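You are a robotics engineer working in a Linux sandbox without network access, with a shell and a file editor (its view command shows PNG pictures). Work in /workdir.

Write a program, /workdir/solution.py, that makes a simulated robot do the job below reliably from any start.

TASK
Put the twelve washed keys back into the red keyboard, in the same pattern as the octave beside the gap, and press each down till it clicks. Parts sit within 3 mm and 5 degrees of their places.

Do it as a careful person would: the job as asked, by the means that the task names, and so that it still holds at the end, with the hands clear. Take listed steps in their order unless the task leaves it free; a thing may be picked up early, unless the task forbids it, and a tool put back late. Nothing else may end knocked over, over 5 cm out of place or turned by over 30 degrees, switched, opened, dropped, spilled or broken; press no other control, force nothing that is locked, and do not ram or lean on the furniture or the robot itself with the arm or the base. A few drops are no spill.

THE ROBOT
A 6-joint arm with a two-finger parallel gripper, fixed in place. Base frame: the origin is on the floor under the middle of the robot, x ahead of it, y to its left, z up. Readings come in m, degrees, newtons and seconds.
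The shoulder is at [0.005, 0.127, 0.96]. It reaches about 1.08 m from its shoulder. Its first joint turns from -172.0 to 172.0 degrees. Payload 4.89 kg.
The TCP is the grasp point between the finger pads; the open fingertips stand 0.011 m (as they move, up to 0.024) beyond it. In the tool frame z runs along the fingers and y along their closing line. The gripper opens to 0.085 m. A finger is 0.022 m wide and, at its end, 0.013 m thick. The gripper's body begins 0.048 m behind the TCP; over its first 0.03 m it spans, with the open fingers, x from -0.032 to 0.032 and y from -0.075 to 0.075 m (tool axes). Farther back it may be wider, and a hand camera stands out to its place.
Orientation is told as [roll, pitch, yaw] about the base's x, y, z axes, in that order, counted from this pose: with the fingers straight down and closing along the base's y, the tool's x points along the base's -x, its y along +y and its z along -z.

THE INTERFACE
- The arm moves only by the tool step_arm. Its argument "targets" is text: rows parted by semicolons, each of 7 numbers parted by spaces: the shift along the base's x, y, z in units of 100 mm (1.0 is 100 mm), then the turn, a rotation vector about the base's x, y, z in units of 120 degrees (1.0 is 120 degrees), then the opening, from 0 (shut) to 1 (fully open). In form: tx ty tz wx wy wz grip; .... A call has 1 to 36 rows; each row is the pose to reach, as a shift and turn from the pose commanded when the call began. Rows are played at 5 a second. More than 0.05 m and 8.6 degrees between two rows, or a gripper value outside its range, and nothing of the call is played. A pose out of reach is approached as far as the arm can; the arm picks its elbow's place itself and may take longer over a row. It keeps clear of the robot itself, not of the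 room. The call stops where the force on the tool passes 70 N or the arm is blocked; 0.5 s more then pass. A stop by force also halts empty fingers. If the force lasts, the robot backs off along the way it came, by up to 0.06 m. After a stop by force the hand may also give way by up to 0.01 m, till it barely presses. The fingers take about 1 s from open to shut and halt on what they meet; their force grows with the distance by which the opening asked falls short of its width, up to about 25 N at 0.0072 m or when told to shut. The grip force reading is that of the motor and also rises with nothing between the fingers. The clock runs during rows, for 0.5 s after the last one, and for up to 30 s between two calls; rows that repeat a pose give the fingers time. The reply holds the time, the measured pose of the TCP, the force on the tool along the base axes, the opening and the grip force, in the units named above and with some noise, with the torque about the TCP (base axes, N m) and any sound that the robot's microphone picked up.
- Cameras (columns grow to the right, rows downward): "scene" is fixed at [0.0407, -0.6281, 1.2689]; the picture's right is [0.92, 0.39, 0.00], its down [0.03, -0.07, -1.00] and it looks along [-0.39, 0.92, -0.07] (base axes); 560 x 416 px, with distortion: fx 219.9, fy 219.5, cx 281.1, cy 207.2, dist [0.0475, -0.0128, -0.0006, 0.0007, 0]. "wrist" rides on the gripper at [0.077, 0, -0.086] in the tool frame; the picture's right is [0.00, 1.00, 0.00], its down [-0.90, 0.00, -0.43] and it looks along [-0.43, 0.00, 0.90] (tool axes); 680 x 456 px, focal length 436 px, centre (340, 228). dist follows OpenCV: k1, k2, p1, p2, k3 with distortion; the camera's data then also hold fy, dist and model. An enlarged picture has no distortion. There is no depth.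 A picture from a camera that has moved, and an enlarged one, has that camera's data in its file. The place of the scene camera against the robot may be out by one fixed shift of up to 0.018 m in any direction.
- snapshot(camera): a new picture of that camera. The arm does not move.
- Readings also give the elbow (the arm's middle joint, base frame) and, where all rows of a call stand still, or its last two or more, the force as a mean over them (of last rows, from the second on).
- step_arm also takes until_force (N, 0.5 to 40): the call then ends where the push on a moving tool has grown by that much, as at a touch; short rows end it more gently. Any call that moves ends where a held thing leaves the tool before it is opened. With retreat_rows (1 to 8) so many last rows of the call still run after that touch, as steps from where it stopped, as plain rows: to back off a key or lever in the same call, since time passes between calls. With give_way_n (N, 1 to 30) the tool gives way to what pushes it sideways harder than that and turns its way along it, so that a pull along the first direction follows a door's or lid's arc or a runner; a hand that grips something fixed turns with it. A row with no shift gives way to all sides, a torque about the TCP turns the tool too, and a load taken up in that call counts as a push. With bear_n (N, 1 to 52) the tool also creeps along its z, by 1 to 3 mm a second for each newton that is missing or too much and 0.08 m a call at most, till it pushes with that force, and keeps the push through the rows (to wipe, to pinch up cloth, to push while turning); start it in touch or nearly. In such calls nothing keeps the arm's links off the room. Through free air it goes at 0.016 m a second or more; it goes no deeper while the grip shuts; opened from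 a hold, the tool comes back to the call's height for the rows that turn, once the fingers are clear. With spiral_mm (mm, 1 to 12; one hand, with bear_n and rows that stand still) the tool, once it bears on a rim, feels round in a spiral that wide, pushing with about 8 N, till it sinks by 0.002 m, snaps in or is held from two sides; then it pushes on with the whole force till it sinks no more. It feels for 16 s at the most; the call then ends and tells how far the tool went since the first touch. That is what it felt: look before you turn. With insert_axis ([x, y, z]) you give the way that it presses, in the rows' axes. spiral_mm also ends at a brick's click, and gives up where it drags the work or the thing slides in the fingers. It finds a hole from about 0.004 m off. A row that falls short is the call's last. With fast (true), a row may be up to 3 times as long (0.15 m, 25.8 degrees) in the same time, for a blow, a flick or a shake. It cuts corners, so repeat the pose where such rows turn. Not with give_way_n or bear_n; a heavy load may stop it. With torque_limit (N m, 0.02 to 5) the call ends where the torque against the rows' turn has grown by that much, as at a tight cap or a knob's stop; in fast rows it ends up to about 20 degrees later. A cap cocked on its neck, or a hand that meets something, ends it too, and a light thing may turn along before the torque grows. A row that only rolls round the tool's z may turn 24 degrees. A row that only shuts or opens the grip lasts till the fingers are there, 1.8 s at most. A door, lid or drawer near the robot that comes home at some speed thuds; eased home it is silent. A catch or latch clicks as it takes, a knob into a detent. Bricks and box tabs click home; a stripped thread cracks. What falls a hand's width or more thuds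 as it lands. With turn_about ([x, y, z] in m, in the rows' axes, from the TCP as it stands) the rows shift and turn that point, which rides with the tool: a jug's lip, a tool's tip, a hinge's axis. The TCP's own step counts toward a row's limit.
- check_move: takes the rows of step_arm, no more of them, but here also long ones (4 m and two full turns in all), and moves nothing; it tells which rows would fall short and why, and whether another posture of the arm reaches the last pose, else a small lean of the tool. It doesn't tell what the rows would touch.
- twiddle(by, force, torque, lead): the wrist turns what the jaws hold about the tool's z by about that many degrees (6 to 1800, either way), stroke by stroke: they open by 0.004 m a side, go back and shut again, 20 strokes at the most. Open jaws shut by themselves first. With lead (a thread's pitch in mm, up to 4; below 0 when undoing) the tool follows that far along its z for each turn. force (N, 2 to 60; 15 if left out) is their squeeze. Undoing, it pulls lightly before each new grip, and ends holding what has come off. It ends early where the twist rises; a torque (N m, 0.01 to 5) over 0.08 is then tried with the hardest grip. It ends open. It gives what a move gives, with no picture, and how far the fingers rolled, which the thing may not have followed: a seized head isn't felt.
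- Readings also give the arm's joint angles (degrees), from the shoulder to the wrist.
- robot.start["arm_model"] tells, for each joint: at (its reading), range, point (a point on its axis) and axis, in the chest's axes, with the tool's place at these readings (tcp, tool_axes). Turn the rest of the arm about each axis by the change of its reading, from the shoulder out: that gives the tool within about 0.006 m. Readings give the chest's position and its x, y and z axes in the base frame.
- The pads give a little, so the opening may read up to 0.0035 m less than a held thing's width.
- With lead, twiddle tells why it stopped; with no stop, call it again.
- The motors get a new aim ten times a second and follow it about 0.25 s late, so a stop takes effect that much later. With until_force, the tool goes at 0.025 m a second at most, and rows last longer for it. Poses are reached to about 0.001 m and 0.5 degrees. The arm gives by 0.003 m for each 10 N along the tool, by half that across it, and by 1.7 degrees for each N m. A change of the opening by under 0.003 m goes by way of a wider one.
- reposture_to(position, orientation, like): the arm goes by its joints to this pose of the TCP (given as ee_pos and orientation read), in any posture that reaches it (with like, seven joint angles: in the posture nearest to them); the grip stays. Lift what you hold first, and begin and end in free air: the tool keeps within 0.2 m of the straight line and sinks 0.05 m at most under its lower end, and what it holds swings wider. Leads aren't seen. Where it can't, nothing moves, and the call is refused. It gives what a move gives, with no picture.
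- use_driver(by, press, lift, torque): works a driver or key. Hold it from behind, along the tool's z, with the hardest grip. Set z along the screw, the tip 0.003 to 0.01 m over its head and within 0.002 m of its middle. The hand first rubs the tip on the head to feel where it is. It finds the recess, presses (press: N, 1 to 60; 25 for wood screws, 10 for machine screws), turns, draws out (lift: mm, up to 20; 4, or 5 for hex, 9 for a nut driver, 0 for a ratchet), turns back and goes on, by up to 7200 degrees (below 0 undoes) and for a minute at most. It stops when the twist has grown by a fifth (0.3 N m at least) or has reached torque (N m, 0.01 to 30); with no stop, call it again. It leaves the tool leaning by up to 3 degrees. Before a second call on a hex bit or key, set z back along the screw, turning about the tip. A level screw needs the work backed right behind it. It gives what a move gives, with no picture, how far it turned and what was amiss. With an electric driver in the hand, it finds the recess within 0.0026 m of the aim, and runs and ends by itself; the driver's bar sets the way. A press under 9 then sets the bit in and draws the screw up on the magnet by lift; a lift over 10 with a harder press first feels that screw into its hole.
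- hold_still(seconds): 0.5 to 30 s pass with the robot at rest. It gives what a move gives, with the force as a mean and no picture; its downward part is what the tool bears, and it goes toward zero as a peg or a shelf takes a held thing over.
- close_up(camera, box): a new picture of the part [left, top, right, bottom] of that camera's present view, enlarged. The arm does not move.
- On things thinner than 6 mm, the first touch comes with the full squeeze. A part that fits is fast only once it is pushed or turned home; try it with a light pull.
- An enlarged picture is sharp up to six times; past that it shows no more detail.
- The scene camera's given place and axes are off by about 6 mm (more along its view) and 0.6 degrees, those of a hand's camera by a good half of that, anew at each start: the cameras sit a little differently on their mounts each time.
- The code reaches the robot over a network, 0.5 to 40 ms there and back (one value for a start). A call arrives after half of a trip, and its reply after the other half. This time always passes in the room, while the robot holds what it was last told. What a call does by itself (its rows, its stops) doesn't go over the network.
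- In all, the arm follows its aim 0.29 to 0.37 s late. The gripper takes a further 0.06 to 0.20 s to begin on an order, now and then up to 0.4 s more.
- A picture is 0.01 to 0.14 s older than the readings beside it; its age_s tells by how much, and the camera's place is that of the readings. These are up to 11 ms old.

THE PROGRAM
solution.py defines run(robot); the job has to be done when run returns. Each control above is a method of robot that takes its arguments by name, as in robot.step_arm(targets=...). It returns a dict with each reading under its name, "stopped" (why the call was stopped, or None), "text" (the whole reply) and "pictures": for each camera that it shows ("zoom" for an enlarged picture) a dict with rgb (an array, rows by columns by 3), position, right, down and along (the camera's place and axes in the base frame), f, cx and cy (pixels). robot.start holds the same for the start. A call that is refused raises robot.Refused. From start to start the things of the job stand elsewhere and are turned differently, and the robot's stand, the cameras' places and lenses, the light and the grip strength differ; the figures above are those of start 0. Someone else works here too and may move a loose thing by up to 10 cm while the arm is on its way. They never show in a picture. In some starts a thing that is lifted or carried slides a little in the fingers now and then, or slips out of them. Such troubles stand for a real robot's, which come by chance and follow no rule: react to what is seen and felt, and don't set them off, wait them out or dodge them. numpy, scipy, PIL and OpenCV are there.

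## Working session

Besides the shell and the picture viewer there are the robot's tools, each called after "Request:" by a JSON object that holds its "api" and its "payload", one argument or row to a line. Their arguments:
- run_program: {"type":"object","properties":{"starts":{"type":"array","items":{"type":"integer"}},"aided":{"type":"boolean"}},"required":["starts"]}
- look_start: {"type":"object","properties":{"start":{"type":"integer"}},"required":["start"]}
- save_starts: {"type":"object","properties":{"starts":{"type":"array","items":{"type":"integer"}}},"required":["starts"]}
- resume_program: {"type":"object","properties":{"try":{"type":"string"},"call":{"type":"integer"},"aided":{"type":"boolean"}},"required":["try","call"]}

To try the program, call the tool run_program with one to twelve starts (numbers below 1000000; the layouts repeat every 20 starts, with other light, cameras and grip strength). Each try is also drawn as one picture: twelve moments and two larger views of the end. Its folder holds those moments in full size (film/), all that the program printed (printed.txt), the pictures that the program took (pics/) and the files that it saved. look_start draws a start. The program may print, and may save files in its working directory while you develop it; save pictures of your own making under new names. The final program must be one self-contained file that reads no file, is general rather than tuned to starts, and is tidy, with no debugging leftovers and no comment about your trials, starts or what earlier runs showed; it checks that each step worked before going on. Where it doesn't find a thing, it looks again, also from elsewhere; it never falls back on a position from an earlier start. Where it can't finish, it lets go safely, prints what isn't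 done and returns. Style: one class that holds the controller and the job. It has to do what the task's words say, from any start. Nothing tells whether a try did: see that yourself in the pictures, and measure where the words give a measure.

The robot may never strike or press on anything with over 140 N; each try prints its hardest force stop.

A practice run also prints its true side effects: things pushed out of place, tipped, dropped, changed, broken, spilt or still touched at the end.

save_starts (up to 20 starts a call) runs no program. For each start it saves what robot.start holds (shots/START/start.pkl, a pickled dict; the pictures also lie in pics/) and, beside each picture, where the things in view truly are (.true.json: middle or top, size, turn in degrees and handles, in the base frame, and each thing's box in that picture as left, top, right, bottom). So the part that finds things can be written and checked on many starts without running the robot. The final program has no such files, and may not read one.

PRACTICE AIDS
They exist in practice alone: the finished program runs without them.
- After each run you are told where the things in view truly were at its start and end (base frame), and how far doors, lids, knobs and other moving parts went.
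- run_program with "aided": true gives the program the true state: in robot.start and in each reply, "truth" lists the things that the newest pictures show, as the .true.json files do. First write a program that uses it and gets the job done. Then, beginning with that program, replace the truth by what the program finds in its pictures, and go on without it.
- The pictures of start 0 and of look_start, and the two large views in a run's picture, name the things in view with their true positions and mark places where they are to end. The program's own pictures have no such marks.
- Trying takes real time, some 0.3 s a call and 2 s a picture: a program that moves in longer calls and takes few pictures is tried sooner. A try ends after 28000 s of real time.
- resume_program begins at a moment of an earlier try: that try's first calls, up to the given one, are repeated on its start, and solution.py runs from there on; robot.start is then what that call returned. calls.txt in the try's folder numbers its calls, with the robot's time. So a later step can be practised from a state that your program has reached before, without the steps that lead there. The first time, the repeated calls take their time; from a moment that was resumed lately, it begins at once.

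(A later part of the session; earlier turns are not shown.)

Request:
{"api": "run_program", "payload": {
  "starts": [300,301,303,305,306,307,308,309]
}}

```text
start 300: the program ran to its end; ended at 562 s after 391 calls; force stops 0; side effects: none; picture: runs/044_start300/film.png
truly, at the start (base frame, m): practice keyboard middle [0.155, 0.88, 0.75], turned -54.0 degrees; red dot key middle [0.361, 0.613, 0.734], turned -45.0 degrees; orange dot key middle [0.517, 0.457, 0.734], turned -45.0 degrees; yellow dot key middle [0.424, 0.551, 0.734], turned -45.0 degrees; green dot key middle [0.486, 0.489, 0.734], turned -45.0 degrees; blue dot key middle [0.33, 0.644, 0.734], turned -45.0 degrees; purple dot key middle [0.455, 0.52, 0.734], turned -45.0 degrees; pink dot key middle [0.392, 0.582, 0.734], turned -45.0 degrees; black key middle [0.429, 0.712, 0.739], turned -45.0 degrees; black key middle [0.468, 0.673, 0.739], turned -45.0 degrees; black key middle [0.507, 0.634, 0.739], turned -45.0 degrees; black key middle [0.546, 0.595, 0.739], turned -45.0 degrees; black key middle [0.585, 0.556, 0.739], turned -45.0 degrees
truly, at the end (base frame, m): practice keyboard middle [0.155, 0.88, 0.75], turned -54.0 degrees; red dot key middle [0.146, 0.846, 0.746], turned -54.0 degrees; orange dot key middle [0.16, 0.828, 0.746], turned -54.0 degrees; yellow dot key middle [0.173, 0.809, 0.746], turned -54.0 degrees; green dot key middle [0.187, 0.79, 0.746], turned -54.0 degrees; blue dot key middle [0.201, 0.771, 0.746], turned -54.0 degrees; purple dot key middle [0.215, 0.752, 0.746], turned -54.0 degrees; pink dot key middle [0.229, 0.733, 0.746], turned -54.0 degrees; black key middle [0.171, 0.854, 0.752], turned -54.0 degrees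; black key middle [0.188, 0.831, 0.752], turned -54.0 degrees; black key middle [0.212, 0.798, 0.752], turned -54.0 degrees; black key middle [0.228, 0.776, 0.752], turned -54.0 degrees; black key middle [0.244, 0.754, 0.751], turned -54.0 degrees; keyboard leaflet middle [0.343, 1.047, 0.853], turned -45.0 degrees
All twelve keys are home.

start 301: the program ran to its end; ended at 555 s after 387 calls; force stops 0; side effects: none; picture: runs/044_start301/film.png
truly, at the start (base frame, m): practice keyboard middle [0.064, 0.804, 0.75], turned -40.0 degrees; red dot key middle [0.291, 0.542, 0.734], turned -45.0 degrees; orange dot key middle [0.446, 0.387, 0.734], turned -45.0 degrees; yellow dot key middle [0.353, 0.48, 0.734], turned -45.0 degrees; green dot key middle [0.415, 0.418, 0.734], turned -45.0 degrees; blue dot key middle [0.26, 0.573, 0.734], turned -45.0 degrees; purple dot key middle [0.384, 0.449, 0.734], turned -45.0 degrees; pink dot key middle [0.322, 0.511, 0.734], turned -45.0 degrees; black key middle [0.359, 0.641, 0.739], turned -45.0 degrees; black key middle [0.397, 0.602, 0.739], turned -45.0 degrees; black key middle [0.436, 0.564, 0.739], turned -45.0 degrees; black key middle [0.475, 0.525, 0.739], turned -45.0 degrees; black key middle [0.514, 0.486, 0.739], turned -45.0 degrees
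truly, at the end (base frame, m): practice keyboard middle [0.064, 0.804, 0.75], turned -40.0 degrees; red dot key middle [0.063, 0.769, 0.746], turned -40.0 degrees; orange dot key middle [0.081, 0.754, 0.746], turned -40.0 degrees; yellow dot key middle [0.099, 0.739, 0.746], turned -40.0 degrees; green dot key middle [0.117, 0.724, 0.746], turned -40.0 degrees; blue dot key middle [0.135, 0.709, 0.746], turned -40.0 degrees; purple dot key middle [0.153, 0.694, 0.746], turned -40.0 degrees; pink dot key middle [0.171, 0.679, 0.746], turned -40.0 degrees; black key middle [0.086, 0.782, 0.752], turned -40.0 degrees; black key middle [0.107, 0.764, 0.752], turned -40.0 degrees; black key middle [0.139, 0.738, 0.752], turned -40.0 degrees; black key middle [0.16, 0.72, 0.752], turned -39.0 degrees; black key middle [0.181, 0.703, 0.751], turned -39.0 degrees; keyboard leaflet middle [0.277, 0.964, 0.853], turned -47.0 degrees
All twelve keys are home.

start 303: the program ran to its end; ended at 534 s after 372 calls; force stops 0; side effects: none; picture: runs/044_start303/film.png
truly, at the start (base frame, m): practice keyboard middle [0.053, 0.761, 0.75], turned -44.0 degrees; red dot key middle [0.255, 0.507, 0.734], turned -45.0 degrees; orange dot key middle [0.411, 0.351, 0.734], turned -45.0 degrees; yellow dot key middle [0.317, 0.445, 0.734], turned -45.0 degrees; green dot key middle [0.38, 0.383, 0.734], turned -45.0 degrees; blue dot key middle [0.224, 0.538, 0.734], turned -45.0 degrees; purple dot key middle [0.349, 0.414, 0.734], turned -45.0 degrees; pink dot key middle [0.286, 0.476, 0.734], turned -45.0 degrees; black key middle [0.323, 0.606, 0.739], turned -45.0 degrees; black key middle [0.362, 0.567, 0.739], turned -45.0 degrees; black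 key middle [0.401, 0.528, 0.739], turned -45.0 degrees; black key middle [0.44, 0.489, 0.739], turned -45.0 degrees; black key middle [0.479, 0.45, 0.739], turned -45.0 degrees; keyboard leaflet middle [0.224, 0.933, 0.853], turned -42.0 degrees
truly, at the end (base frame, m): practice keyboard middle [0.053, 0.761, 0.75], turned -44.0 degrees; red dot key middle [0.05, 0.726, 0.746], turned -44.0 degrees; orange dot key middle [0.067, 0.71, 0.746], turned -44.0 degrees; yellow dot key middle [0.084, 0.694, 0.746], turned -44.0 degrees; green dot key middle [0.101, 0.678, 0.746], turned -44.0 degrees; blue dot key middle [0.118, 0.661, 0.746], turned -43.0 degrees; purple dot key middle [0.135, 0.645, 0.746], turned -44.0 degrees; pink dot key middle [0.152, 0.629, 0.746], turned -44.0 degrees; black key middle [0.073, 0.738, 0.752], turned -44.0 degrees; black key middle [0.094, 0.718, 0.752], turned -44.0 degrees; black key middle [0.124, 0.69, 0.752], turned -43.0 degrees; black key middle [0.143, 0.672, 0.752], turned -44.0 degrees; black key middle [0.163, 0.653, 0.751], turned -43.0 degrees; keyboard leaflet middle [0.224, 0.933, 0.853], turned -42.0 degrees
All twelve keys are home.

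start 305: the program ran to its end; ended at 518 s after 356 calls; force stops 0; side effects: none; picture: runs/044_start305/film.png
truly, at the start (base frame, m): practice keyboard middle [0.065, 0.843, 0.75], turned -43.0 degrees; red dot key middle [0.255, 0.578, 0.734], turned -45.0 degrees; orange dot key middle [0.411, 0.422, 0.734], turned -45.0 degrees; yellow dot key middle [0.317, 0.515, 0.734], turned -45.0 degrees; green dot key middle [0.38, 0.453, 0.734], turned -45.0 degrees; blue dot key middle [0.224, 0.609, 0.734], turned -45.0 degrees; purple dot key middle [0.349, 0.484, 0.734], turned -45.0 degrees; pink dot key middle [0.286, 0.547, 0.734], turned -45.0 degrees; black key middle [0.323, 0.677, 0.739], turned -45.0 degrees; black key middle [0.362, 0.638, 0.739], turned -45.0 degrees; black key middle [0.401, 0.599, 0.739], turned -45.0 degrees; black key middle [0.44, 0.56, 0.739], turned -45.0 degrees; black key middle [0.479, 0.521, 0.739], turned -45.0 degrees; drying tray middle [0.35, 0.548, 0.726], turned -45.0 degrees; valve guard middle [0.499, 0.194, 0.747], turned 45.0 degrees
truly, at the end (base frame, m): practice keyboard middle [0.065, 0.843, 0.75], turned -43.0 degrees; red dot key middle [0.062, 0.808, 0.746], turned -43.0 degrees; orange dot key middle [0.079, 0.792, 0.746], turned -43.0 degrees; yellow dot key middle [0.097, 0.776, 0.746], turned -43.0 degrees; green dot key middle [0.114, 0.76, 0.746], turned -43.0 degrees; blue dot key middle [0.131, 0.744, 0.746], turned -43.0 degrees; purple dot key middle [0.148, 0.728, 0.746], turned -43.0 degrees; pink dot key middle [0.165, 0.712, 0.746], turned -43.0 degrees; black key middle [0.086, 0.82, 0.752], turned -43.0 degrees; black key middle [0.106, 0.801, 0.752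], turned -43.0 degrees; black key middle [0.137, 0.773, 0.751], turned -43.0 degrees; black key middle [0.156, 0.754, 0.752], turned -43.0 degrees; black key middle [0.176, 0.736, 0.752], turned -43.0 degrees; keyboard leaflet middle [0.235, 1.012, 0.853], turned -47.0 degrees
All twelve keys are home.

start 306: the program ran to its end; ended at 538 s after 363 calls; force stops 0; side effects: none; picture: runs/044_start306/film.png
truly, at the start (base frame, m): practice keyboard middle [0.625, 0.694, 0.75], turned -86.0 degrees; red dot key middle [0.589, 0.278, 0.734], turned -90.0 degrees; orange dot key middle [0.589, 0.058, 0.734], turned -90.0 degrees; yellow dot key middle [0.589, 0.19, 0.734], turned -90.0 degrees; green dot key middle [0.589, 0.102, 0.734], turned -90.0 degrees; blue dot key middle [0.589, 0.322, 0.734], turned -90.0 degrees; purple dot key middle [0.589, 0.146, 0.734], turned -90.0 degrees; pink dot key middle [0.589, 0.234, 0.734], turned -90.0 degrees; black key middle [0.707, 0.3, 0.739], turned -90.0 degrees; black key middle [0.707, 0.245, 0.739], turned -90.0 degrees; black key middle [0.707, 0.19, 0.739], turned -90.0 degrees; black key middle [0.707, 0.135, 0.739], turned -90.0 degrees; black key middle [0.707, 0.08, 0.739], turned -90.0 degrees; drying tray middle [0.635, 0.19, 0.726], turned -90.0 degrees
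truly, at the end (base frame, m): practice keyboard middle [0.625, 0.694, 0.75], turned -86.0 degrees; red dot key middle [0.599, 0.67, 0.746], turned -86.0 degrees; orange dot key middle [0.601, 0.647, 0.746], turned -85.0 degrees; yellow dot key middle [0.603, 0.623, 0.746], turned -86.0 degrees; green dot key middle [0.605, 0.6, 0.746], turned -85.0 degrees; blue dot key middle [0.607, 0.577, 0.746], turned -86.0 degrees; purple dot key middle [0.608, 0.553, 0.746], turned -85.0 degrees; pink dot key middle [0.61, 0.53, 0.746], turned -86.0 degrees; black key middle [0.625, 0.663, 0.751], turned -86.0 degrees; black key middle [0.627, 0.635, 0.752], turned -86.0 degrees; black key middle [0.63, 0.593, 0.752], turned -86.0 degrees; black key middle [0.632, 0.567, 0.752], turned -85.0 degrees; black key middle [0.634, 0.54, 0.752], turned -85.0 degrees
All twelve keys are home.

start 307: the program ran to its end; ended at 486 s after 341 calls; force stops 0; side effects: none; picture: runs/044_start307/film.png
truly, at the start (base frame, m): practice keyboard middle [0.029, 0.831, 0.75], turned -45.0 degrees; red dot key middle [0.22, 0.542, 0.734], turned -45.0 degrees; orange dot key middle [0.375, 0.387, 0.734], turned -45.0 degrees; yellow dot key middle [0.282, 0.48, 0.734], turned -45.0 degrees; green dot key middle [0.344, 0.418, 0.734], turned -45.0 degrees; blue dot key middle [0.189, 0.573, 0.734], turned -45.0 degrees; purple dot key middle [0.313, 0.449, 0.734], turned -45.0 degrees; pink dot key middle [0.251, 0.511, 0.734], turned -45.0 degrees; black key middle [0.288, 0.641, 0.739], turned -45.0 degrees; black key middle [0.327, 0.602, 0.739], turned -45.0 degrees; black key middle [0.366, 0.564, 0.739], turned -45.0 degrees; black key middle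 [0.404, 0.525, 0.739], turned -45.0 degrees; black key middle [0.443, 0.486, 0.739], turned -45.0 degrees; bulbous rectifier valve middle [0.585, 0.147, 0.802], turned -15.0 degrees; tall power valve middle [0.625, 0.187, 0.796], turned -35.0 degrees; valve guard middle [0.463, 0.159, 0.747], turned 45.0 degrees
truly, at the end (base frame, m): practice keyboard middle [0.029, 0.831, 0.75], turned -45.0 degrees; red dot key middle [0.025, 0.797, 0.746], turned -45.0 degrees; orange dot key middle [0.041, 0.78, 0.746], turned -45.0 degrees; yellow dot key middle [0.058, 0.764, 0.746], turned -45.0 degrees; green dot key middle [0.075, 0.747, 0.746], turned -45.0 degrees; blue dot key middle [0.092, 0.731, 0.746], turned -45.0 degrees; purple dot key middle [0.108, 0.714, 0.746], turned -45.0 degrees; pink dot key middle [0.125, 0.698, 0.746], turned -45.0 degrees; black key middle [0.049, 0.808, 0.751], turned -45.0 degrees; black key middle [0.069, 0.788, 0.752], turned -45.0 degrees; black key middle [0.098, 0.759, 0.752], turned -45.0 degrees; black key middle [0.117, 0.74, 0.752], turned -44.0 degrees; black key middle [0.136, 0.721, 0.751], turned -44.0 degrees; keyboard leaflet middle [0.223, 0.947, 0.853], turned -44.0 degrees
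All twelve keys are home.

start 308: the program ran to its end; ended at 535 s after 357 calls; force stops 0; side effects: none; picture: runs/044_start308/film.png
truly, at the start (base frame, m): practice keyboard middle [0.037, 0.837, 0.75], turned -55.0 degrees; red dot key middle [0.255, 0.578, 0.734], turned -45.0 degrees; orange dot key middle [0.411, 0.422, 0.734], turned -45.0 degrees; yellow dot key middle [0.317, 0.515, 0.734], turned -45.0 degrees; green dot key middle [0.38, 0.453, 0.734], turned -45.0 degrees; blue dot key middle [0.224, 0.609, 0.734], turned -45.0 degrees; purple dot key middle [0.349, 0.484, 0.734], turned -45.0 degrees; pink dot key middle [0.286, 0.547, 0.734], turned -45.0 degrees; black key middle [0.323, 0.677, 0.739], turned -45.0 degrees; black key middle [0.362, 0.638, 0.739], turned -45.0 degrees; black key middle [0.401, 0.599, 0.739], turned -45.0 degrees; black key middle [0.44, 0.56, 0.739], turned -45.0 degrees; black key middle [0.479, 0.521, 0.739], turned -45.0 degrees
truly, at the end (base frame, m): practice keyboard middle [0.037, 0.837, 0.75], turned -55.0 degrees; red dot key middle [0.027, 0.803, 0.746], turned -55.0 degrees; orange dot key middle [0.04, 0.784, 0.746], turned -55.0 degrees; yellow dot key middle [0.054, 0.765, 0.746], turned -55.0 degrees; green dot key middle [0.067, 0.746, 0.746], turned -55.0 degrees; blue dot key middle [0.081, 0.727, 0.746], turned -55.0 degrees; purple dot key middle [0.095, 0.708, 0.746], turned -55.0 degrees; pink dot key middle [0.108, 0.688, 0.746], turned -55.0 degrees; black key middle [0.052, 0.81, 0.752], turned -55.0 degrees; black key middle [0.069, 0.787, 0.752], turned -55.0 degrees; black key middle [0.092, 0.754, 0.752], turned -55.0 degrees; black key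 middle [0.108, 0.732, 0.752], turned -55.0 degrees; black key middle [0.124, 0.71, 0.751], turned -55.0 degrees; keyboard leaflet middle [0.21, 1.026, 0.853], turned -45.0 degrees
All twelve keys are home.

start 309: the program ran to its end; ended at 456 s after 326 calls; force stops 0; side effects: none; picture: runs/044_start309/film.png
truly, at the start (base frame, m): practice keyboard middle [0.139, 0.792, 0.75], turned -48.0 degrees; red dot key middle [0.361, 0.542, 0.734], turned -45.0 degrees; orange dot key middle [0.517, 0.387, 0.734], turned -45.0 degrees; yellow dot key middle [0.424, 0.48, 0.734], turned -45.0 degrees; green dot key middle [0.486, 0.418, 0.734], turned -45.0 degrees; blue dot key middle [0.33, 0.573, 0.734], turned -45.0 degrees; purple dot key middle [0.455, 0.449, 0.734], turned -45.0 degrees; pink dot key middle [0.392, 0.511, 0.734], turned -45.0 degrees; black key middle [0.429, 0.641, 0.739], turned -45.0 degrees; black key middle [0.468, 0.602, 0.739], turned -45.0 degrees; black key middle [0.507, 0.564, 0.739], turned -45.0 degrees; black key middle [0.546, 0.525, 0.739], turned -45.0 degrees; black key middle [0.585, 0.486, 0.739], turned -45.0 degrees
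truly, at the end (base frame, m): practice keyboard middle [0.139, 0.792, 0.75], turned -48.0 degrees; red dot key middle [0.133, 0.758, 0.746], turned -48.0 degrees; orange dot key middle [0.148, 0.74, 0.746], turned -48.0 degrees; yellow dot key middle [0.164, 0.722, 0.746], turned -48.0 degrees; green dot key middle [0.179, 0.705, 0.746], turned -49.0 degrees; blue dot key middle [0.195, 0.687, 0.746], turned -48.0 degrees; purple dot key middle [0.211, 0.67, 0.746], turned -49.0 degrees; pink dot key middle [0.226, 0.652, 0.746], turned -48.0 degrees; black key middle [0.157, 0.767, 0.751], turned -49.0 degrees; black key middle [0.176, 0.746, 0.751], turned -49.0 degrees; black key middle [0.203, 0.715, 0.752], turned -48.0 degrees; black key middle [0.221, 0.695, 0.752], turned -48.0 degrees; black key middle [0.239, 0.675, 0.752], turned -49.0 degrees; keyboard leaflet middle [0.369, 0.942, 0.853], turned -44.0 degrees
All twelve keys are home.
```

Request:
{"api": "run_program", "payload": {
  "starts": [310,311,312,313,314,315,316,318,319]
}}

```text
start 310: the program ran to its end; ended at 467 s after 330 calls; force stops 0; side effects: none; picture: runs/045_start310/film.png
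truly, at the start (base frame, m): practice keyboard middle [0.041, 0.767, 0.75], turned -44.0 degrees; red dot key middle [0.255, 0.507, 0.734], turned -45.0 degrees; orange dot key middle [0.411, 0.351, 0.734], turned -45.0 degrees; yellow dot key middle [0.317, 0.445, 0.734], turned -45.0 degrees; green dot key middle [0.38, 0.383, 0.734], turned -45.0 degrees; blue dot key middle [0.224, 0.538, 0.734], turned -45.0 degrees; purple dot key middle [0.349, 0.414, 0.734], turned -45.0 degrees; pink dot key middle [0.286, 0.476, 0.734], turned -45.0 degrees; black key middle [0.323, 0.606, 0.739], turned -45.0 degrees; black key middle [0.362, 0.567, 0.739], turned -45.0 degrees; black key middle [0.401, 0.528, 0.739], turned -45.0 degrees; black key middle [0.44, 0.489, 0.739], turned -45.0 degrees; black key middle [0.479, 0.45, 0.739], turned -45.0 degrees; drying tray middle [0.35, 0.477, 0.726], turned -45.0 degrees; valve guard middle [0.499, 0.124, 0.747], turned 45.0 degrees; tall power valve middle [0.66, 0.151, 0.796], turned -35.0 degrees
truly, at the end (base frame, m): practice keyboard middle [0.041, 0.767, 0.75], turned -44.0 degrees; red dot key middle [0.038, 0.732, 0.746], turned -44.0 degrees; orange dot key middle [0.055, 0.716, 0.746], turned -44.0 degrees; yellow dot key middle [0.072, 0.7, 0.746], turned -44.0 degrees; green dot key middle [0.089, 0.684, 0.746], turned -44.0 degrees; blue dot key middle [0.106, 0.667, 0.746], turned -44.0 degrees; purple dot key middle [0.123, 0.651, 0.746], turned -44.0 degrees; pink dot key middle [0.14, 0.635, 0.746], turned -44.0 degrees; black key middle [0.061, 0.744, 0.751], turned -44.0 degrees; black key middle [0.082, 0.724, 0.751], turned -43.0 degrees; black key middle [0.112, 0.696, 0.751], turned -44.0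 degrees; black key middle [0.131, 0.678, 0.752], turned -44.0 degrees; black key middle [0.151, 0.659, 0.751], turned -44.0 degrees; keyboard leaflet middle [0.205, 0.96, 0.853], turned -48.0 degrees
All twelve keys are home.

start 311: the program ran to its end; ended at 495 s after 366 calls; force stops 0; side effects: none; picture: runs/045_start311/film.png
truly, at the start (base frame, m): practice keyboard middle [0.016, 0.713, 0.75], turned -43.0 degrees; red dot key middle [0.22, 0.472, 0.734], turned -45.0 degrees; orange dot key middle [0.375, 0.316, 0.734], turned -45.0 degrees; yellow dot key middle [0.282, 0.409, 0.734], turned -45.0 degrees; green dot key middle [0.344, 0.347, 0.734], turned -45.0 degrees; blue dot key middle [0.189, 0.503, 0.734], turned -45.0 degrees; purple dot key middle [0.313, 0.378, 0.734], turned -45.0 degrees; pink dot key middle [0.251, 0.441, 0.734], turned -45.0 degrees; black key middle [0.288, 0.571, 0.739], turned -45.0 degrees; black key middle [0.327, 0.532, 0.739], turned -45.0 degrees; black key middle [0.366, 0.493, 0.739], turned -45.0 degrees; black key middle [0.404, 0.454, 0.739], turned -45.0 degrees; black key middle [0.443, 0.415, 0.739], turned -45.0 degrees; drying tray middle [0.315, 0.442, 0.726], turned -45.0 degrees
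truly, at the end (base frame, m): practice keyboard middle [0.016, 0.713, 0.75], turned -43.0 degrees; red dot key middle [0.013, 0.679, 0.746], turned -43.0 degrees; orange dot key middle [0.03, 0.663, 0.746], turned -43.0 degrees; yellow dot key middle [0.047, 0.647, 0.746], turned -43.0 degrees; green dot key middle [0.065, 0.63, 0.746], turned -43.0 degrees; blue dot key middle [0.082, 0.614, 0.746], turned -43.0 degrees; purple dot key middle [0.099, 0.598, 0.746], turned -43.0 degrees; pink dot key middle [0.116, 0.582, 0.746], turned -43.0 degrees; black key middle [0.037, 0.691, 0.752], turned -43.0 degrees; black key middle [0.057, 0.671, 0.752], turned -43.0 degrees; black key middle [0.088, 0.643, 0.752], turned -43.0 degrees; black key middle [0.107, 0.625, 0.752], turned -43.0 degrees; black key middle [0.127, 0.606, 0.751], turned -43.0 degrees; keyboard leaflet middle [0.138, 0.946, 0.853], turned -44.0 degrees
All twelve keys are home.

start 312: the program ran to its end; ended at 486 s after 342 calls; force stops 0; side effects: none; picture: runs/045_start312/film.png
truly, at the start (base frame, m): practice keyboard middle [0.012, 0.785, 0.75], turned -50.0 degrees; red dot key middle [0.22, 0.542, 0.734], turned -45.0 degrees; orange dot key middle [0.375, 0.387, 0.734], turned -45.0 degrees; yellow dot key middle [0.282, 0.48, 0.734], turned -45.0 degrees; green dot key middle [0.344, 0.418, 0.734], turned -45.0 degrees; blue dot key middle [0.189, 0.573, 0.734], turned -45.0 degrees; purple dot key middle [0.313, 0.449, 0.734], turned -45.0 degrees; pink dot key middle [0.251, 0.511, 0.734], turned -45.0 degrees; black key middle [0.288, 0.641, 0.739], turned -45.0 degrees; black key middle [0.327, 0.602, 0.739], turned -45.0 degrees; black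 key middle [0.366, 0.564, 0.739], turned -45.0 degrees; black key middle [0.404, 0.525, 0.739], turned -45.0 degrees; black key middle [0.443, 0.486, 0.739], turned -45.0 degrees
truly, at the end (base frame, m): practice keyboard middle [0.012, 0.785, 0.75], turned -50.0 degrees; red dot key middle [0.004, 0.751, 0.746], turned -50.0 degrees; orange dot key middle [0.019, 0.733, 0.746], turned -50.0 degrees; yellow dot key middle [0.034, 0.715, 0.746], turned -50.0 degrees; green dot key middle [0.049, 0.697, 0.746], turned -50.0 degrees; blue dot key middle [0.064, 0.679, 0.746], turned -50.0 degrees; purple dot key middle [0.079, 0.661, 0.746], turned -50.0 degrees; pink dot key middle [0.094, 0.643, 0.746], turned -50.0 degrees; black key middle [0.029, 0.76, 0.752], turned -50.0 degrees; black key middle [0.047, 0.739, 0.752], turned -50.0 degrees; black key middle [0.073, 0.707, 0.752], turned -50.0 degrees; black key middle [0.09, 0.686, 0.752], turned -50.0 degrees; black key middle [0.108, 0.665, 0.751], turned -50.0 degrees; keyboard leaflet middle [0.224, 0.945, 0.853], turned -45.0 degrees
All twelve keys are home.

start 313: the program ran to its end; ended at 512 s after 372 calls; force stops 0; side effects: none; picture: runs/045_start313/film.png
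truly, at the start (base frame, m): practice keyboard middle [0.025, 0.928, 0.75], turned -42.0 degrees; red dot key middle [0.255, 0.648, 0.734], turned -45.0 degrees; orange dot key middle [0.411, 0.493, 0.734], turned -45.0 degrees; yellow dot key middle [0.317, 0.586, 0.734], turned -45.0 degrees; green dot key middle [0.38, 0.524, 0.734], turned -45.0 degrees; blue dot key middle [0.224, 0.68, 0.734], turned -45.0 degrees; purple dot key middle [0.349, 0.555, 0.734], turned -45.0 degrees; pink dot key middle [0.286, 0.617, 0.734], turned -45.0 degrees; black key middle [0.323, 0.747, 0.739], turned -45.0 degrees; black key middle [0.362, 0.709, 0.739], turned -45.0 degrees; black key middle [0.401, 0.67, 0.739], turned -45.0 degrees; black key middle [0.44, 0.631, 0.739], turned -45.0 degrees; black key middle [0.479, 0.592, 0.739], turned -45.0 degrees; drying tray middle [0.35, 0.619, 0.726], turned -45.0 degrees
truly, at the end (base frame, m): practice keyboard middle [0.025, 0.928, 0.75], turned -42.0 degrees; red dot key middle [0.022, 0.894, 0.746], turned -42.0 degrees; orange dot key middle [0.04, 0.878, 0.746], turned -42.0 degrees; yellow dot key middle [0.057, 0.862, 0.746], turned -42.0 degrees; green dot key middle [0.074, 0.846, 0.746], turned -42.0 degrees; blue dot key middle [0.092, 0.831, 0.746], turned -42.0 degrees; purple dot key middle [0.109, 0.815, 0.746], turned -42.0 degrees; pink dot key middle [0.127, 0.799, 0.746], turned -42.0 degrees; black key middle [0.046, 0.906, 0.752], turned -42.0 degrees; black key middle [0.067, 0.887, 0.752], turned -42.0 degrees; black key middle [0.097, 0.86, 0.752], turned -42.0 degrees; black key middle [0.117, 0.841, 0.752], turned -42.0 degrees; black key middle [0.137, 0.823, 0.752], turned -42.0 degrees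; keyboard leaflet middle [0.274, 1.045, 0.853], turned -45.0 degrees
All twelve keys are home.

start 314: the program ran to its end; ended at 494 s after 339 calls; force stops 0; side effects: none; picture: runs/045_start314/film.png
truly, at the start (base frame, m): practice keyboard middle [0.103, 0.821, 0.75], turned -47.0 degrees; red dot key middle [0.326, 0.578, 0.734], turned -45.0 degrees; orange dot key middle [0.482, 0.422, 0.734], turned -45.0 degrees; yellow dot key middle [0.388, 0.515, 0.734], turned -45.0 degrees; green dot key middle [0.45, 0.453, 0.734], turned -45.0 degrees; blue dot key middle [0.295, 0.609, 0.734], turned -45.0 degrees; purple dot key middle [0.419, 0.484, 0.734], turned -45.0 degrees; pink dot key middle [0.357, 0.547, 0.734], turned -45.0 degrees; black key middle [0.394, 0.677, 0.739], turned -45.0 degrees; black key middle [0.433, 0.638, 0.739], turned -45.0 degrees; black key middle [0.472, 0.599, 0.739], turned -45.0 degrees; black key middle [0.511, 0.56, 0.739], turned -45.0 degrees; black key middle [0.549, 0.521, 0.739], turned -45.0 degrees; drying tray middle [0.421, 0.548, 0.726], turned -45.0 degrees
truly, at the end (base frame, m): practice keyboard middle [0.103, 0.821, 0.75], turned -47.0 degrees; red dot key middle [0.098, 0.786, 0.746], turned -47.0 degrees; orange dot key middle [0.114, 0.769, 0.746], turned -47.0 degrees; yellow dot key middle [0.13, 0.752, 0.746], turned -47.0 degrees; green dot key middle [0.146, 0.735, 0.746], turned -47.0 degrees; blue dot key middle [0.162, 0.718, 0.746], turned -47.0 degrees; purple dot key middle [0.178, 0.701, 0.746], turned -47.0 degrees; pink dot key middle [0.194, 0.683, 0.746], turned -47.0 degrees; black key middle [0.122, 0.796, 0.751], turned -47.0 degrees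; black key middle [0.142, 0.776, 0.752], turned -47.0 degrees; black key middle [0.17, 0.746, 0.752], turned -47.0 degrees; black key middle [0.188, 0.726, 0.752], turned -47.0 degrees; black key middle [0.206, 0.707, 0.752], turned -47.0 degrees; keyboard leaflet middle [0.305, 1.021, 0.853], turned -45.0 degrees
All twelve keys are home.

start 315: the program ran to its end; ended at 547 s after 399 calls; force stops 0; side effects: none; picture: runs/045_start315/film.png
truly, at the start (base frame, m): practice keyboard middle [0.039, 0.747, 0.75], turned -51.0 degrees; red dot key middle [0.255, 0.507, 0.734], turned -45.0 degrees; orange dot key middle [0.411, 0.351, 0.734], turned -45.0 degrees; yellow dot key middle [0.317, 0.445, 0.734], turned -45.0 degrees; green dot key middle [0.38, 0.383, 0.734], turned -45.0 degrees; blue dot key middle [0.224, 0.538, 0.734], turned -45.0 degrees; purple dot key middle [0.349, 0.414, 0.734], turned -45.0 degrees; pink dot key middle [0.286, 0.476, 0.734], turned -45.0 degrees; black key middle [0.323, 0.606, 0.739], turned -45.0 degrees; black key middle [0.362, 0.567, 0.739], turned -45.0 degrees; black key middle [0.401, 0.528, 0.739], turned -45.0 degrees; black key middle [0.44, 0.489, 0.739], turned -45.0 degrees; black key middle [0.479, 0.45, 0.739], turned -45.0 degrees
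truly, at the end (base frame, m): practice keyboard middle [0.039, 0.747, 0.75], turned -51.0 degrees; red dot key middle [0.03, 0.713, 0.746], turned -51.0 degrees; orange dot key middle [0.045, 0.695, 0.746], turned -51.0 degrees; yellow dot key middle [0.06, 0.676, 0.746], turned -51.0 degrees; green dot key middle [0.074, 0.658, 0.746], turned -51.0 degrees; blue dot key middle [0.089, 0.64, 0.746], turned -51.0 degrees; purple dot key middle [0.104, 0.621, 0.746], turned -51.0 degrees; pink dot key middle [0.118, 0.603, 0.746], turned -51.0 degrees; black key middle [0.055, 0.722, 0.752], turned -51.0 degrees; black key middle [0.073, 0.699, 0.751], turned -52.0 degrees; black key middle [0.099, 0.667, 0.752], turned -51.0 degrees; black key middle [0.116, 0.646, 0.751], turned -51.0 degrees; black key middle [0.132, 0.625, 0.751], turned -51.0 degrees; keyboard leaflet middle [0.225, 0.933, 0.853], turned -47.0 degrees
All twelve keys are home.

start 316: the program ran to its end; ended at 557 s after 397 calls; force stops 0; side effects: none; picture: runs/045_start316/film.png
truly, at the start (base frame, m): practice keyboard middle [0.123, 0.84, 0.75], turned -37.0 degrees; red dot key middle [0.326, 0.578, 0.734], turned -45.0 degrees; orange dot key middle [0.482, 0.422, 0.734], turned -45.0 degrees; yellow dot key middle [0.388, 0.515, 0.734], turned -45.0 degrees; green dot key middle [0.45, 0.453, 0.734], turned -45.0 degrees; blue dot key middle [0.295, 0.609, 0.734], turned -45.0 degrees; purple dot key middle [0.419, 0.484, 0.734], turned -45.0 degrees; pink dot key middle [0.357, 0.547, 0.734], turned -45.0 degrees; black key middle [0.394, 0.677, 0.739], turned -45.0 degrees; black key middle [0.433, 0.638, 0.739], turned -45.0 degrees; black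 key middle [0.472, 0.599, 0.739], turned -45.0 degrees; black key middle [0.511, 0.56, 0.739], turned -45.0 degrees; black key middle [0.549, 0.521, 0.739], turned -45.0 degrees; tall power valve middle [0.612, 0.103, 0.796], turned -70.0 degrees; short preamp valve middle [0.573, 0.064, 0.785], turned -30.0 degrees; short preamp valve middle [0.652, 0.143, 0.785], turned -65.0 degrees
truly, at the end (base frame, m): practice keyboard middle [0.123, 0.84, 0.75], turned -37.0 degrees; red dot key middle [0.123, 0.806, 0.746], turned -37.0 degrees; orange dot key middle [0.141, 0.791, 0.746], turned -37.0 degrees; yellow dot key middle [0.16, 0.777, 0.746], turned -37.0 degrees; green dot key middle [0.179, 0.763, 0.746], turned -37.0 degrees; blue dot key middle [0.198, 0.749, 0.746], turned -37.0 degrees; purple dot key middle [0.216, 0.734, 0.746], turned -37.0 degrees; pink dot key middle [0.235, 0.72, 0.746], turned -37.0 degrees; black key middle [0.145, 0.82, 0.751], turned -37.0 degrees; black key middle [0.168, 0.803, 0.751], turned -37.0 degrees; black key middle [0.2, 0.778, 0.752], turned -37.0 degrees; black key middle [0.222, 0.761, 0.752], turned -38.0 degrees; black key middle [0.243, 0.745, 0.752], turned -37.0 degrees; keyboard leaflet middle [0.322, 1.001, 0.853], turned -44.0 degrees
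All twelve keys are home.

start 318: the program ran to its end; ended at 514 s after 357 calls; force stops 0; side effects: none; picture: runs/045_start318/film.png
truly, at the start (base frame, m): practice keyboard middle [0.614, 0.666, 0.75], turned -85.0 degrees; red dot key middle [0.589, 0.328, 0.734], turned -90.0 degrees; orange dot key middle [0.589, 0.108, 0.734], turned -90.0 degrees; yellow dot key middle [0.589, 0.24, 0.734], turned -90.0 degrees; green dot key middle [0.589, 0.152, 0.734], turned -90.0 degrees; blue dot key middle [0.589, 0.372, 0.734], turned -90.0 degrees; purple dot key middle [0.589, 0.196, 0.734], turned -90.0 degrees; pink dot key middle [0.589, 0.284, 0.734], turned -90.0 degrees; black key middle [0.707, 0.35, 0.739], turned -90.0 degrees; black key middle [0.707, 0.295, 0.739], turned -90.0 degrees; black key middle [0.707, 0.24, 0.739], turned -90.0 degrees; black key middle [0.707, 0.185, 0.739], turned -90.0 degrees; black key middle [0.707, 0.13, 0.739], turned -90.0 degrees; tall power valve middle [0.456, -0.21, 0.796], turned -115.0 degrees; valve guard middle [0.49, -0.115, 0.747], turned 0.0 degrees; short preamp valve middle [0.512, -0.21, 0.785], turned -110.0 degrees
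truly, at the end (base frame, m): practice keyboard middle [0.614, 0.666, 0.75], turned -85.0 degrees; red dot key middle [0.589, 0.642, 0.746], turned -85.0 degrees; orange dot key middle [0.591, 0.619, 0.746], turned -85.0 degrees; yellow dot key middle [0.593, 0.595, 0.746], turned -85.0 degrees; green dot key middle [0.594, 0.572, 0.746], turned -85.0 degrees; blue dot key middle [0.596, 0.549, 0.746], turned -85.0 degrees; purple dot key middle [0.598, 0.525, 0.746], turned -85.0 degrees; pink dot key middle [0.6, 0.502, 0.746], turned -85.0 degrees; black key middle [0.614, 0.635, 0.752], turned -85.0 degrees; black key middle [0.616, 0.607, 0.752], turned -86.0 degrees; black key middle [0.62, 0.566, 0.751], turned -85.0 degrees; black key middle [0.622, 0.539, 0.752], turned -85.0 degrees; black key middle [0.624, 0.512, 0.752], turned -85.0 degrees; keyboard leaflet middle [0.876, 0.61, 0.853], turned -90.0 degrees
All twelve keys are home.

start 319: the program ran to its end; ended at 529 s after 377 calls; force stops 0; side effects: none; picture: runs/045_start319/film.png
truly, at the start (base frame, m): practice keyboard middle [0.007, 0.847, 0.75], turned -43.0 degrees; red dot key middle [0.22, 0.613, 0.734], turned -45.0 degrees; orange dot key middle [0.375, 0.457, 0.734], turned -45.0 degrees; yellow dot key middle [0.282, 0.551, 0.734], turned -45.0 degrees; green dot key middle [0.344, 0.489, 0.734], turned -45.0 degrees; blue dot key middle [0.189, 0.644, 0.734], turned -45.0 degrees; purple dot key middle [0.313, 0.52, 0.734], turned -45.0 degrees; pink dot key middle [0.251, 0.582, 0.734], turned -45.0 degrees; black key middle [0.288, 0.712, 0.739], turned -45.0 degrees; black key middle [0.327, 0.673, 0.739], turned -45.0 degrees; black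 key middle [0.366, 0.634, 0.739], turned -45.0 degrees; black key middle [0.404, 0.595, 0.739], turned -45.0 degrees; black key middle [0.443, 0.556, 0.739], turned -45.0 degrees
truly, at the end (base frame, m): practice keyboard middle [0.007, 0.847, 0.75], turned -43.0 degrees; red dot key middle [0.003, 0.813, 0.746], turned -43.0 degrees; orange dot key middle [0.021, 0.796, 0.746], turned -44.0 degrees; yellow dot key middle [0.038, 0.78, 0.746], turned -43.0 degrees; green dot key middle [0.055, 0.764, 0.746], turned -43.0 degrees; blue dot key middle [0.072, 0.748, 0.746], turned -43.0 degrees; purple dot key middle [0.089, 0.732, 0.746], turned -44.0 degrees; pink dot key middle [0.106, 0.715, 0.746], turned -43.0 degrees; black key middle [0.027, 0.824, 0.752], turned -44.0 degrees; black key middle [0.048, 0.805, 0.752], turned -43.0 degrees; black key middle [0.078, 0.776, 0.751], turned -44.0 degrees; black key middle [0.097, 0.758, 0.752], turned -43.0 degrees; black key middle [0.117, 0.739, 0.751], turned -44.0 degrees; keyboard leaflet middle [0.185, 1.043, 0.853], turned -41.0 degrees
All twelve keys are home.
```

View /workdir/runs/044_start308/film.png

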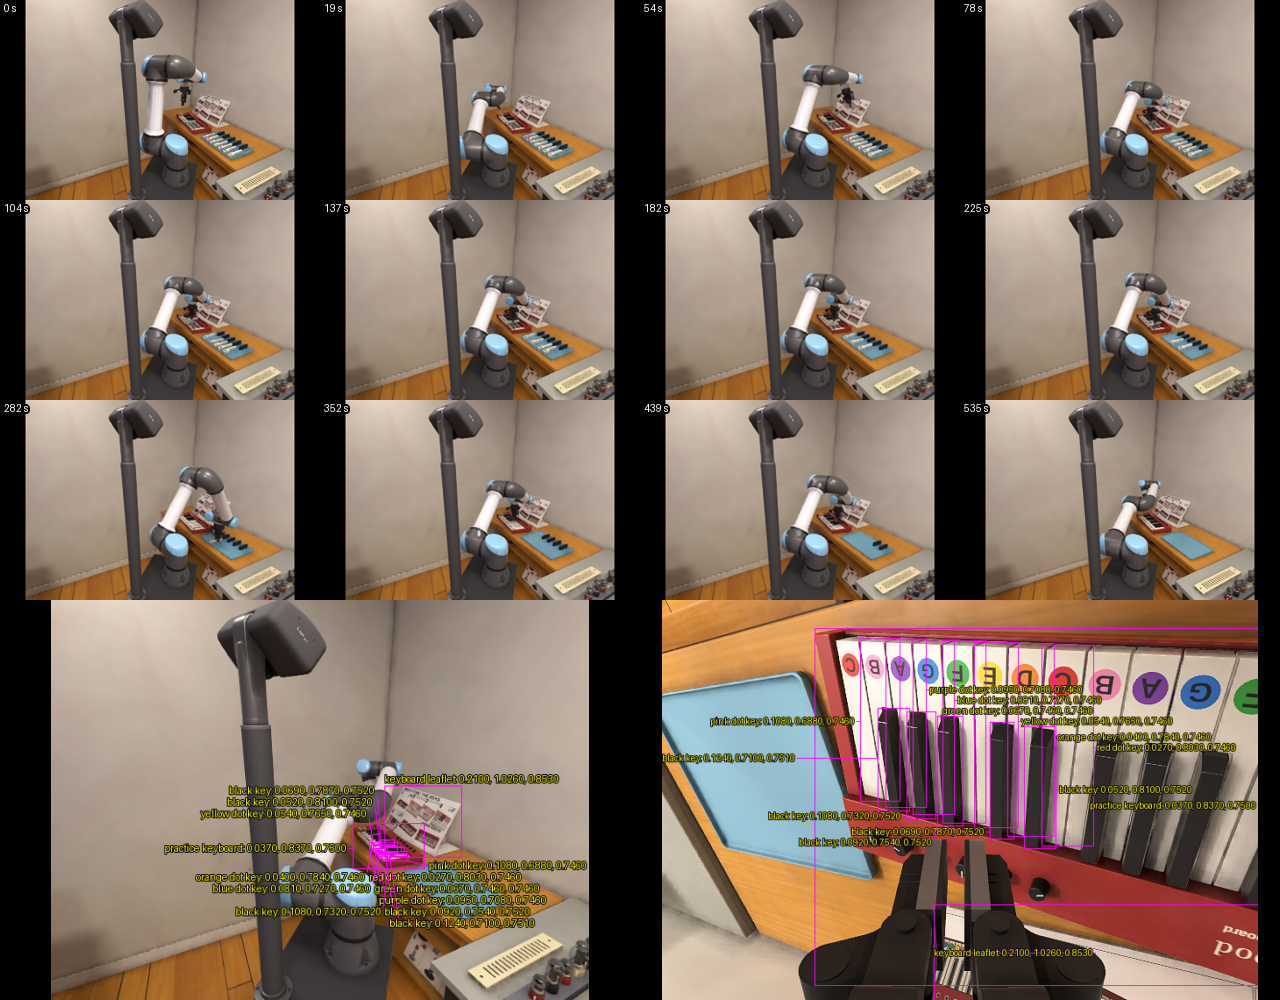

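```bash
cd /workdir; md5sum solution.py; for d in runs/043_start* runs/044_start* runs/045_start*; do echo "== $d: $(tr '\n' '|' < $d/printed.txt | cut -c1-400)"; done; ls runs/045_start319; head -c 900 runs/045_start319/calls.txt; echo; echo ---; grep -n -i -E "open\(|pickle|imwrite|\.save\(|truth|debug|trial|start [0-9]|TODO|sleep" solution.py; grep -n -E "^class |^def |^import |^from " solution.py
```

```text
3e30ecb7bef3ff11c2e739f7ba90a194  solution.py
== runs/043_start302: All twelve keys are home.|
== runs/043_start304: All twelve keys are home.|
== runs/043_start317: All twelve keys are home.|
== runs/043_start337: Setback: the fingers met something beside the key.|All twelve keys are home.|
== runs/044_start300: All twelve keys are home.|
== runs/044_start301: All twelve keys are home.|
== runs/044_start303: All twelve keys are home.|
== runs/044_start305: All twelve keys are home.|
== runs/044_start306: All twelve keys are home.|
== runs/044_start307: All twelve keys are home.|
== runs/044_start308: All twelve keys are home.|
== runs/044_start309: All twelve keys are home.|
== runs/045_start310: All twelve keys are home.|
== runs/045_start311: All twelve keys are home.|
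== runs/045_start312: All twelve keys are home.|
== runs/045_start313: All twelve keys are home.|
== runs/045_start314: All twelve keys are home.|
== runs/045_start315: All twelve keys are home.|
== runs/045_start316: All twelve keys are home.|
== runs/045_start318: All twelve keys are home.|
== runs/045_start319: All twelve keys are home.|
calls.txt
film
film.png
pics
printed.txt
solution.py
1 0.1 s snapshot
2 1.1 s step_arm
3 1.2 s check_move
4 4.6 s step_arm
5 4.7 s snapshot
6 5.0 s check_move
7 7.7 s step_arm
8 7.8 s snapshot
9 7.8 s check_move
10 11.1 s step_arm
11 11.1 s snapshot
12 11.2 s check_move
13 13.5 s step_arm
14 13.5 s snapshot
15 13.6 s check_move
16 15.9 s step_arm
17 15.9 s snapshot
18 16.0 s check_move
19 16.1 s check_move
20 18.5 s step_arm
21 18.6 s snapshot
22 18.7 s check_move
23 22.3 s step_arm
24 22.4 s snapshot
25 23.5 s check_move
26 23.6 s check_move
27 23.6 s check_move
28 23.6 s check_move
29 23.7 s check_move
30 23.7 s check_move
31 23.8 s check_move
32 23.8 s check_move
33 23.8 s check_move
34 23.9 s check_move
35 23.9 s check_move
36 23.9 s check_move
37 26.4 s step_arm
38 26.4 s check_move
39 30.3 s step_arm
40 30.3 s snapshot
41 30.4 s check_move
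42 32.3 s step_arm
43 32.3 s snapshot
44 32.4 s check_move
45 34.5 s step_arm
46 34.5 s snapsho
---
430:        def misses(trial):
431:            where = about @ nudge(trial) @ back
502:    trials = [pose(dot.point, axes) for axes in turn("z", np.arange(360)[:, None])]
505:        pixels = project(view, np.array([apply(trial, points) for trial in trials]))
508:    eye, axes = view.pose[:3, 3], trials[int(np.argmax(score))][:3, :3]
1350:            todo = [slot for slot in slots if slot in self.grips and slot not in self.home]
1351:            if not todo or setbacks > SETBACK_LIMIT:
1357:                self.next_step(np.roll(todo, -setbacks).tolist())
1399:        todo = [slot for slot in SLOTS if slot not in self.home]
1400:        print(f"Not done: the keys for {', '.join(todo)} are not home." if todo else "All twelve keys are home.")
7:from contextlib import suppress
8:from itertools import permutations, product
9:from types import SimpleNamespace
11:import cv2
12:import numpy as np
13:from scipy.ndimage import gaussian_filter1d
14:from scipy.optimize import least_squares
15:from scipy.spatial.transform import Rotation
60:def pose(position=(0, 0, 0), axes=np.eye(3)):
66:def turn(order, *angles):
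70:def nudge(step):
75:def offset(start, end):
81:def apply(transform, points):
85:def heading(vector):
89:def wrap(angle):
93:def raised(where, height):
97:def box(xs, ys, zs):
101:def filled(corners, counts):
106:def clearance(points, blocks):
115:def nearby(blocks, points, margin):
119:def project(view, points):
124:def on_level(view, pixels, z):
131:def sample(image, pixels):
138:def unhidden(view, pixels):
146:def finger_parts(opening):
156:def hand_points(opening):
162:def lowest_tip(axes):
167:def tipped(tool, axis, angle):
173:def make_view(picture, tool, mount, opening):
184:def loft(rings, blocks, white):
220:def white_model(note):
234:def black_model():
247:def model_of(slot):
251:def seat(slot):
258:class Key:
286:def fingers_at(point, pointing=-Z, closing=-X):
291:def grips(model, down, then):
311:def find_dots(view, z):
332:def note_of(tint):
338:def measure_dot(view, centre, radius):
364:def silhouette(view, model, where, least_facing=0.0):
376:def find_edges(view, model, where, span):
408:def in_sight(view, points, blocks):
415:def fit_key(views, model, guess, doubt, spans=(6, 4, 3, 2, 2), blocks=()):
446:def sticker_vote(views, key):
462:def darkness_vote(views, key):
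472:def best_fit(views, model, guesses, blocks, thorough=True):
495:def white_from_dot(view, dot):
512:def dark_bars(view, z):
530:def unexplained_bars(views, model, known, centre, levels, count=5):
567:def lying_poses(model, bar):
574:def find_dot_row(view, indices):
598:def red_patches(view):
614:def find_tray(view, desk):
630:def camera_pose(picture):
635:def scene_view(picture):
642:class Setback(Exception):
646:class FellShort(Setback):
650:class KeyFitter:
1403:def run(robot):
```

```bash
cd /workdir; for d in runs/043_start* runs/044_start* runs/045_start*; do echo "== $d: thud=$(grep -c -i thud $d/calls.txt) left=$(grep -c -i -E 'leaves|left the|slipp|slid' $d/calls.txt) click=$(grep -c -i click $d/calls.txt)"; done; sed -n 60,70p runs/045_start319/calls.txt | cut -c1-300
```

```text
== runs/043_start302: thud=0 left=0 click=0
== runs/043_start304: thud=0 left=0 click=0
== runs/043_start317: thud=0 left=0 click=0
== runs/043_start337: thud=0 left=0 click=0
== runs/044_start300: thud=0 left=0 click=0
== runs/044_start301: thud=0 left=0 click=0
== runs/044_start303: thud=0 left=0 click=0
== runs/044_start305: thud=0 left=0 click=0
== runs/044_start306: thud=0 left=0 click=0
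== runs/044_start307: thud=0 left=0 click=0
== runs/044_start308: thud=0 left=0 click=0
== runs/044_start309: thud=0 left=0 click=0
== runs/045_start310: thud=0 left=0 click=0
== runs/045_start311: thud=0 left=0 click=0
== runs/045_start312: thud=0 left=0 click=0
== runs/045_start313: thud=0 left=0 click=0
== runs/045_start314: thud=0 left=0 click=0
== runs/045_start315: thud=0 left=0 click=0
== runs/045_start316: thud=0 left=0 click=0
== runs/045_start318: thud=0 left=0 click=0
== runs/045_start319: thud=0 left=0 click=0
60 61.3 s step_arm
61 64.1 s step_arm
62 64.2 s snapshot
63 66.0 s step_arm
64 69.0 s step_arm
65 70.1 s step_arm
66 71.5 s step_arm
67 71.5 s check_move
68 72.6 s step_arm
69 74.1 s step_arm
70 75.5 s step_arm
```

```bash
cd /workdir; grep -n -E "raise (Setback|FellShort)|except|suppress\(|print\(" solution.py | cut -c1-170; sed -n 1338,1404p solution.py; ls runs/043_start337/pics | grep png | head -60 | tr '\n' ' '; echo; grep -n -v -E "check_move|step_arm$|snapshot$" runs/043_start337/calls.txt | head
```

```text
702:            raise Setback("the key slipped out of the fingers")
738:        raise Setback("a place is out of the arm's reach")
754:                    raise Setback(f"the arm was stopped ({self.reply['stopped']})")
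758:        raise FellShort("the arm did not get to a place")
775:                raise Setback(f"the arm was stopped ({self.reply['stopped']})")
835:                with suppress(FellShort):
856:                with suppress(FellShort):
889:        raise Setback("the keyboard is nowhere to be seen")
934:        raise Setback("the keyboard could not be measured")
970:        raise Setback("the tray is nowhere to be seen")
1120:            raise Setback("the fingers met something beside the key")
1123:            raise Setback("the fingers did not close on the key")
1173:        raise Setback("the tray has no free place in reach")
1248:            raise Setback("the key is no longer where it was")
1259:            raise Setback("the key sits askew in the fingers")
1273:                raise Setback("the keyboard is no longer where it was")
1282:        raise Setback("the key would not go into its slot")
1298:        raise Setback("the key did not click")
1326:            raise Setback("no key can be taken" if pairs else "a key is nowhere to be seen")
1358:            except (Setback, self.robot.Refused) as setback:
1359:                print(f"Setback: {setback}.")
1377:        except (Setback, self.robot.Refused):
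1396:        except Exception as error:  # whatever went wrong, the hand still has to let go and get clear
1397:            print(f"Stopped: {error}.")
1400:        print(f"Not done: the keys for {', '.join(todo)} are not home." if todo else "All twelve keys are home.")
        place = self.free_hand()
        if not self.track_keyboard(self.look_from_above(self.keyboard[:3, 3])):
            self.locate_keyboard()
        self.seek(place, 330)
        if any(model.white == self.on_whites for model in self.missing()):
            self.search()

    def fill(self, slots):
        """Fills these slots, and recovers from setbacks on the way."""
        self.on_whites = slots[0] in WHITE
        setbacks, prepare = 0, self.survey
        for _ in range(STEP_LIMIT):
            todo = [slot for slot in slots if slot in self.grips and slot not in self.home]
            if not todo or setbacks > SETBACK_LIMIT:
                return
            try:
                if prepare:
                    prepare()
                prepare = None
                self.next_step(np.roll(todo, -setbacks).tolist())
            except (Setback, self.robot.Refused) as setback:
                print(f"Setback: {setback}.")
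                setbacks, prepare = setbacks + 1, self.recover

    def review(self):
        """Looks over the finished octave and presses again any key that stands proud."""
        views = self.look_round(apply(self.keyboard, (70, 50, 0)), 280)
        for slot in list(self.home) if views else ():
            where = self.keyboard @ seat(slot)
            key = fit_key(views, model_of(slot), where, (1, 1, 4, 2, 1, 1))
            if key.score > 0.3 and key.pose[2, 3] > where[2, 3] + 2:
                self.home.remove(slot)
                self.press(slot, looks_home=True)

    def withdraw(self):
        """Lets go of any key, on the tray or else just where it is, and takes the hand clear."""
        try:
            if self.tray is not None:
                self.free_hand()
        except (Setback, self.robot.Refused):
            if self.held:
                self.held = None
                self.lower_to(self.desk + TIP, 3)
                self.let_go()
        self.play(np.linspace(0, (0, 0, 100, 0, 0, 0), 6)[1:])

    def run(self):
        """Puts in the white keys, then the black ones, and tells what is left undone."""
        try:
            self.locate_keyboard()
            first_place, too_far = self.keyboard, len(self.grips) < len(SLOTS)
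            self.draw_near()
            self.locate_tray()
            self.fill(NOTES)
            self.fill(list(BLACK_SLOTS))
            self.review()
            if too_far:
                self.put_back(first_place)
        except Exception as error:  # whatever went wrong, the hand still has to let go and get clear
            print(f"Stopped: {error}.")
        self.withdraw()
        todo = [slot for slot in SLOTS if slot not in self.home]
        print(f"Not done: the keys for {', '.join(todo)} are not home." if todo else "All twelve keys are home.")


def run(robot):
    KeyFitter(robot).run()
000_scene.png 000_wrist.png 001_scene.png 006_wrist.png 009_wrist.png 013_wrist.png 016_wrist.png 019_wrist.png 024_wrist.png 027_wrist.png 045_wrist.png 048_wrist.png 051_wrist.png 055_wrist.png 058_wrist.png 062_wrist.png 071_wrist.png 074_wrist.png 078_wrist.png 081_wrist.png 084_wrist.png 088_wrist.png 096_wrist.png 115_wrist.png 122_wrist.png 138_wrist.png 145_wrist.png 159_wrist.png 167_wrist.png 186_wrist.png 194_wrist.png 210_wrist.png 216_wrist.png 233_wrist.png 239_wrist.png 252_wrist.png 255_wrist.png 259_wrist.png 262_wrist.png 265_wrist.png 273_wrist.png 292_wrist.png 299_wrist.png 320_wrist.png 328_wrist.png 344_wrist.png 351_wrist.png 367_wrist.png 374_wrist.png 391_wrist.png 395_wrist.png 398_wrist.png 402_wrist.png 
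```

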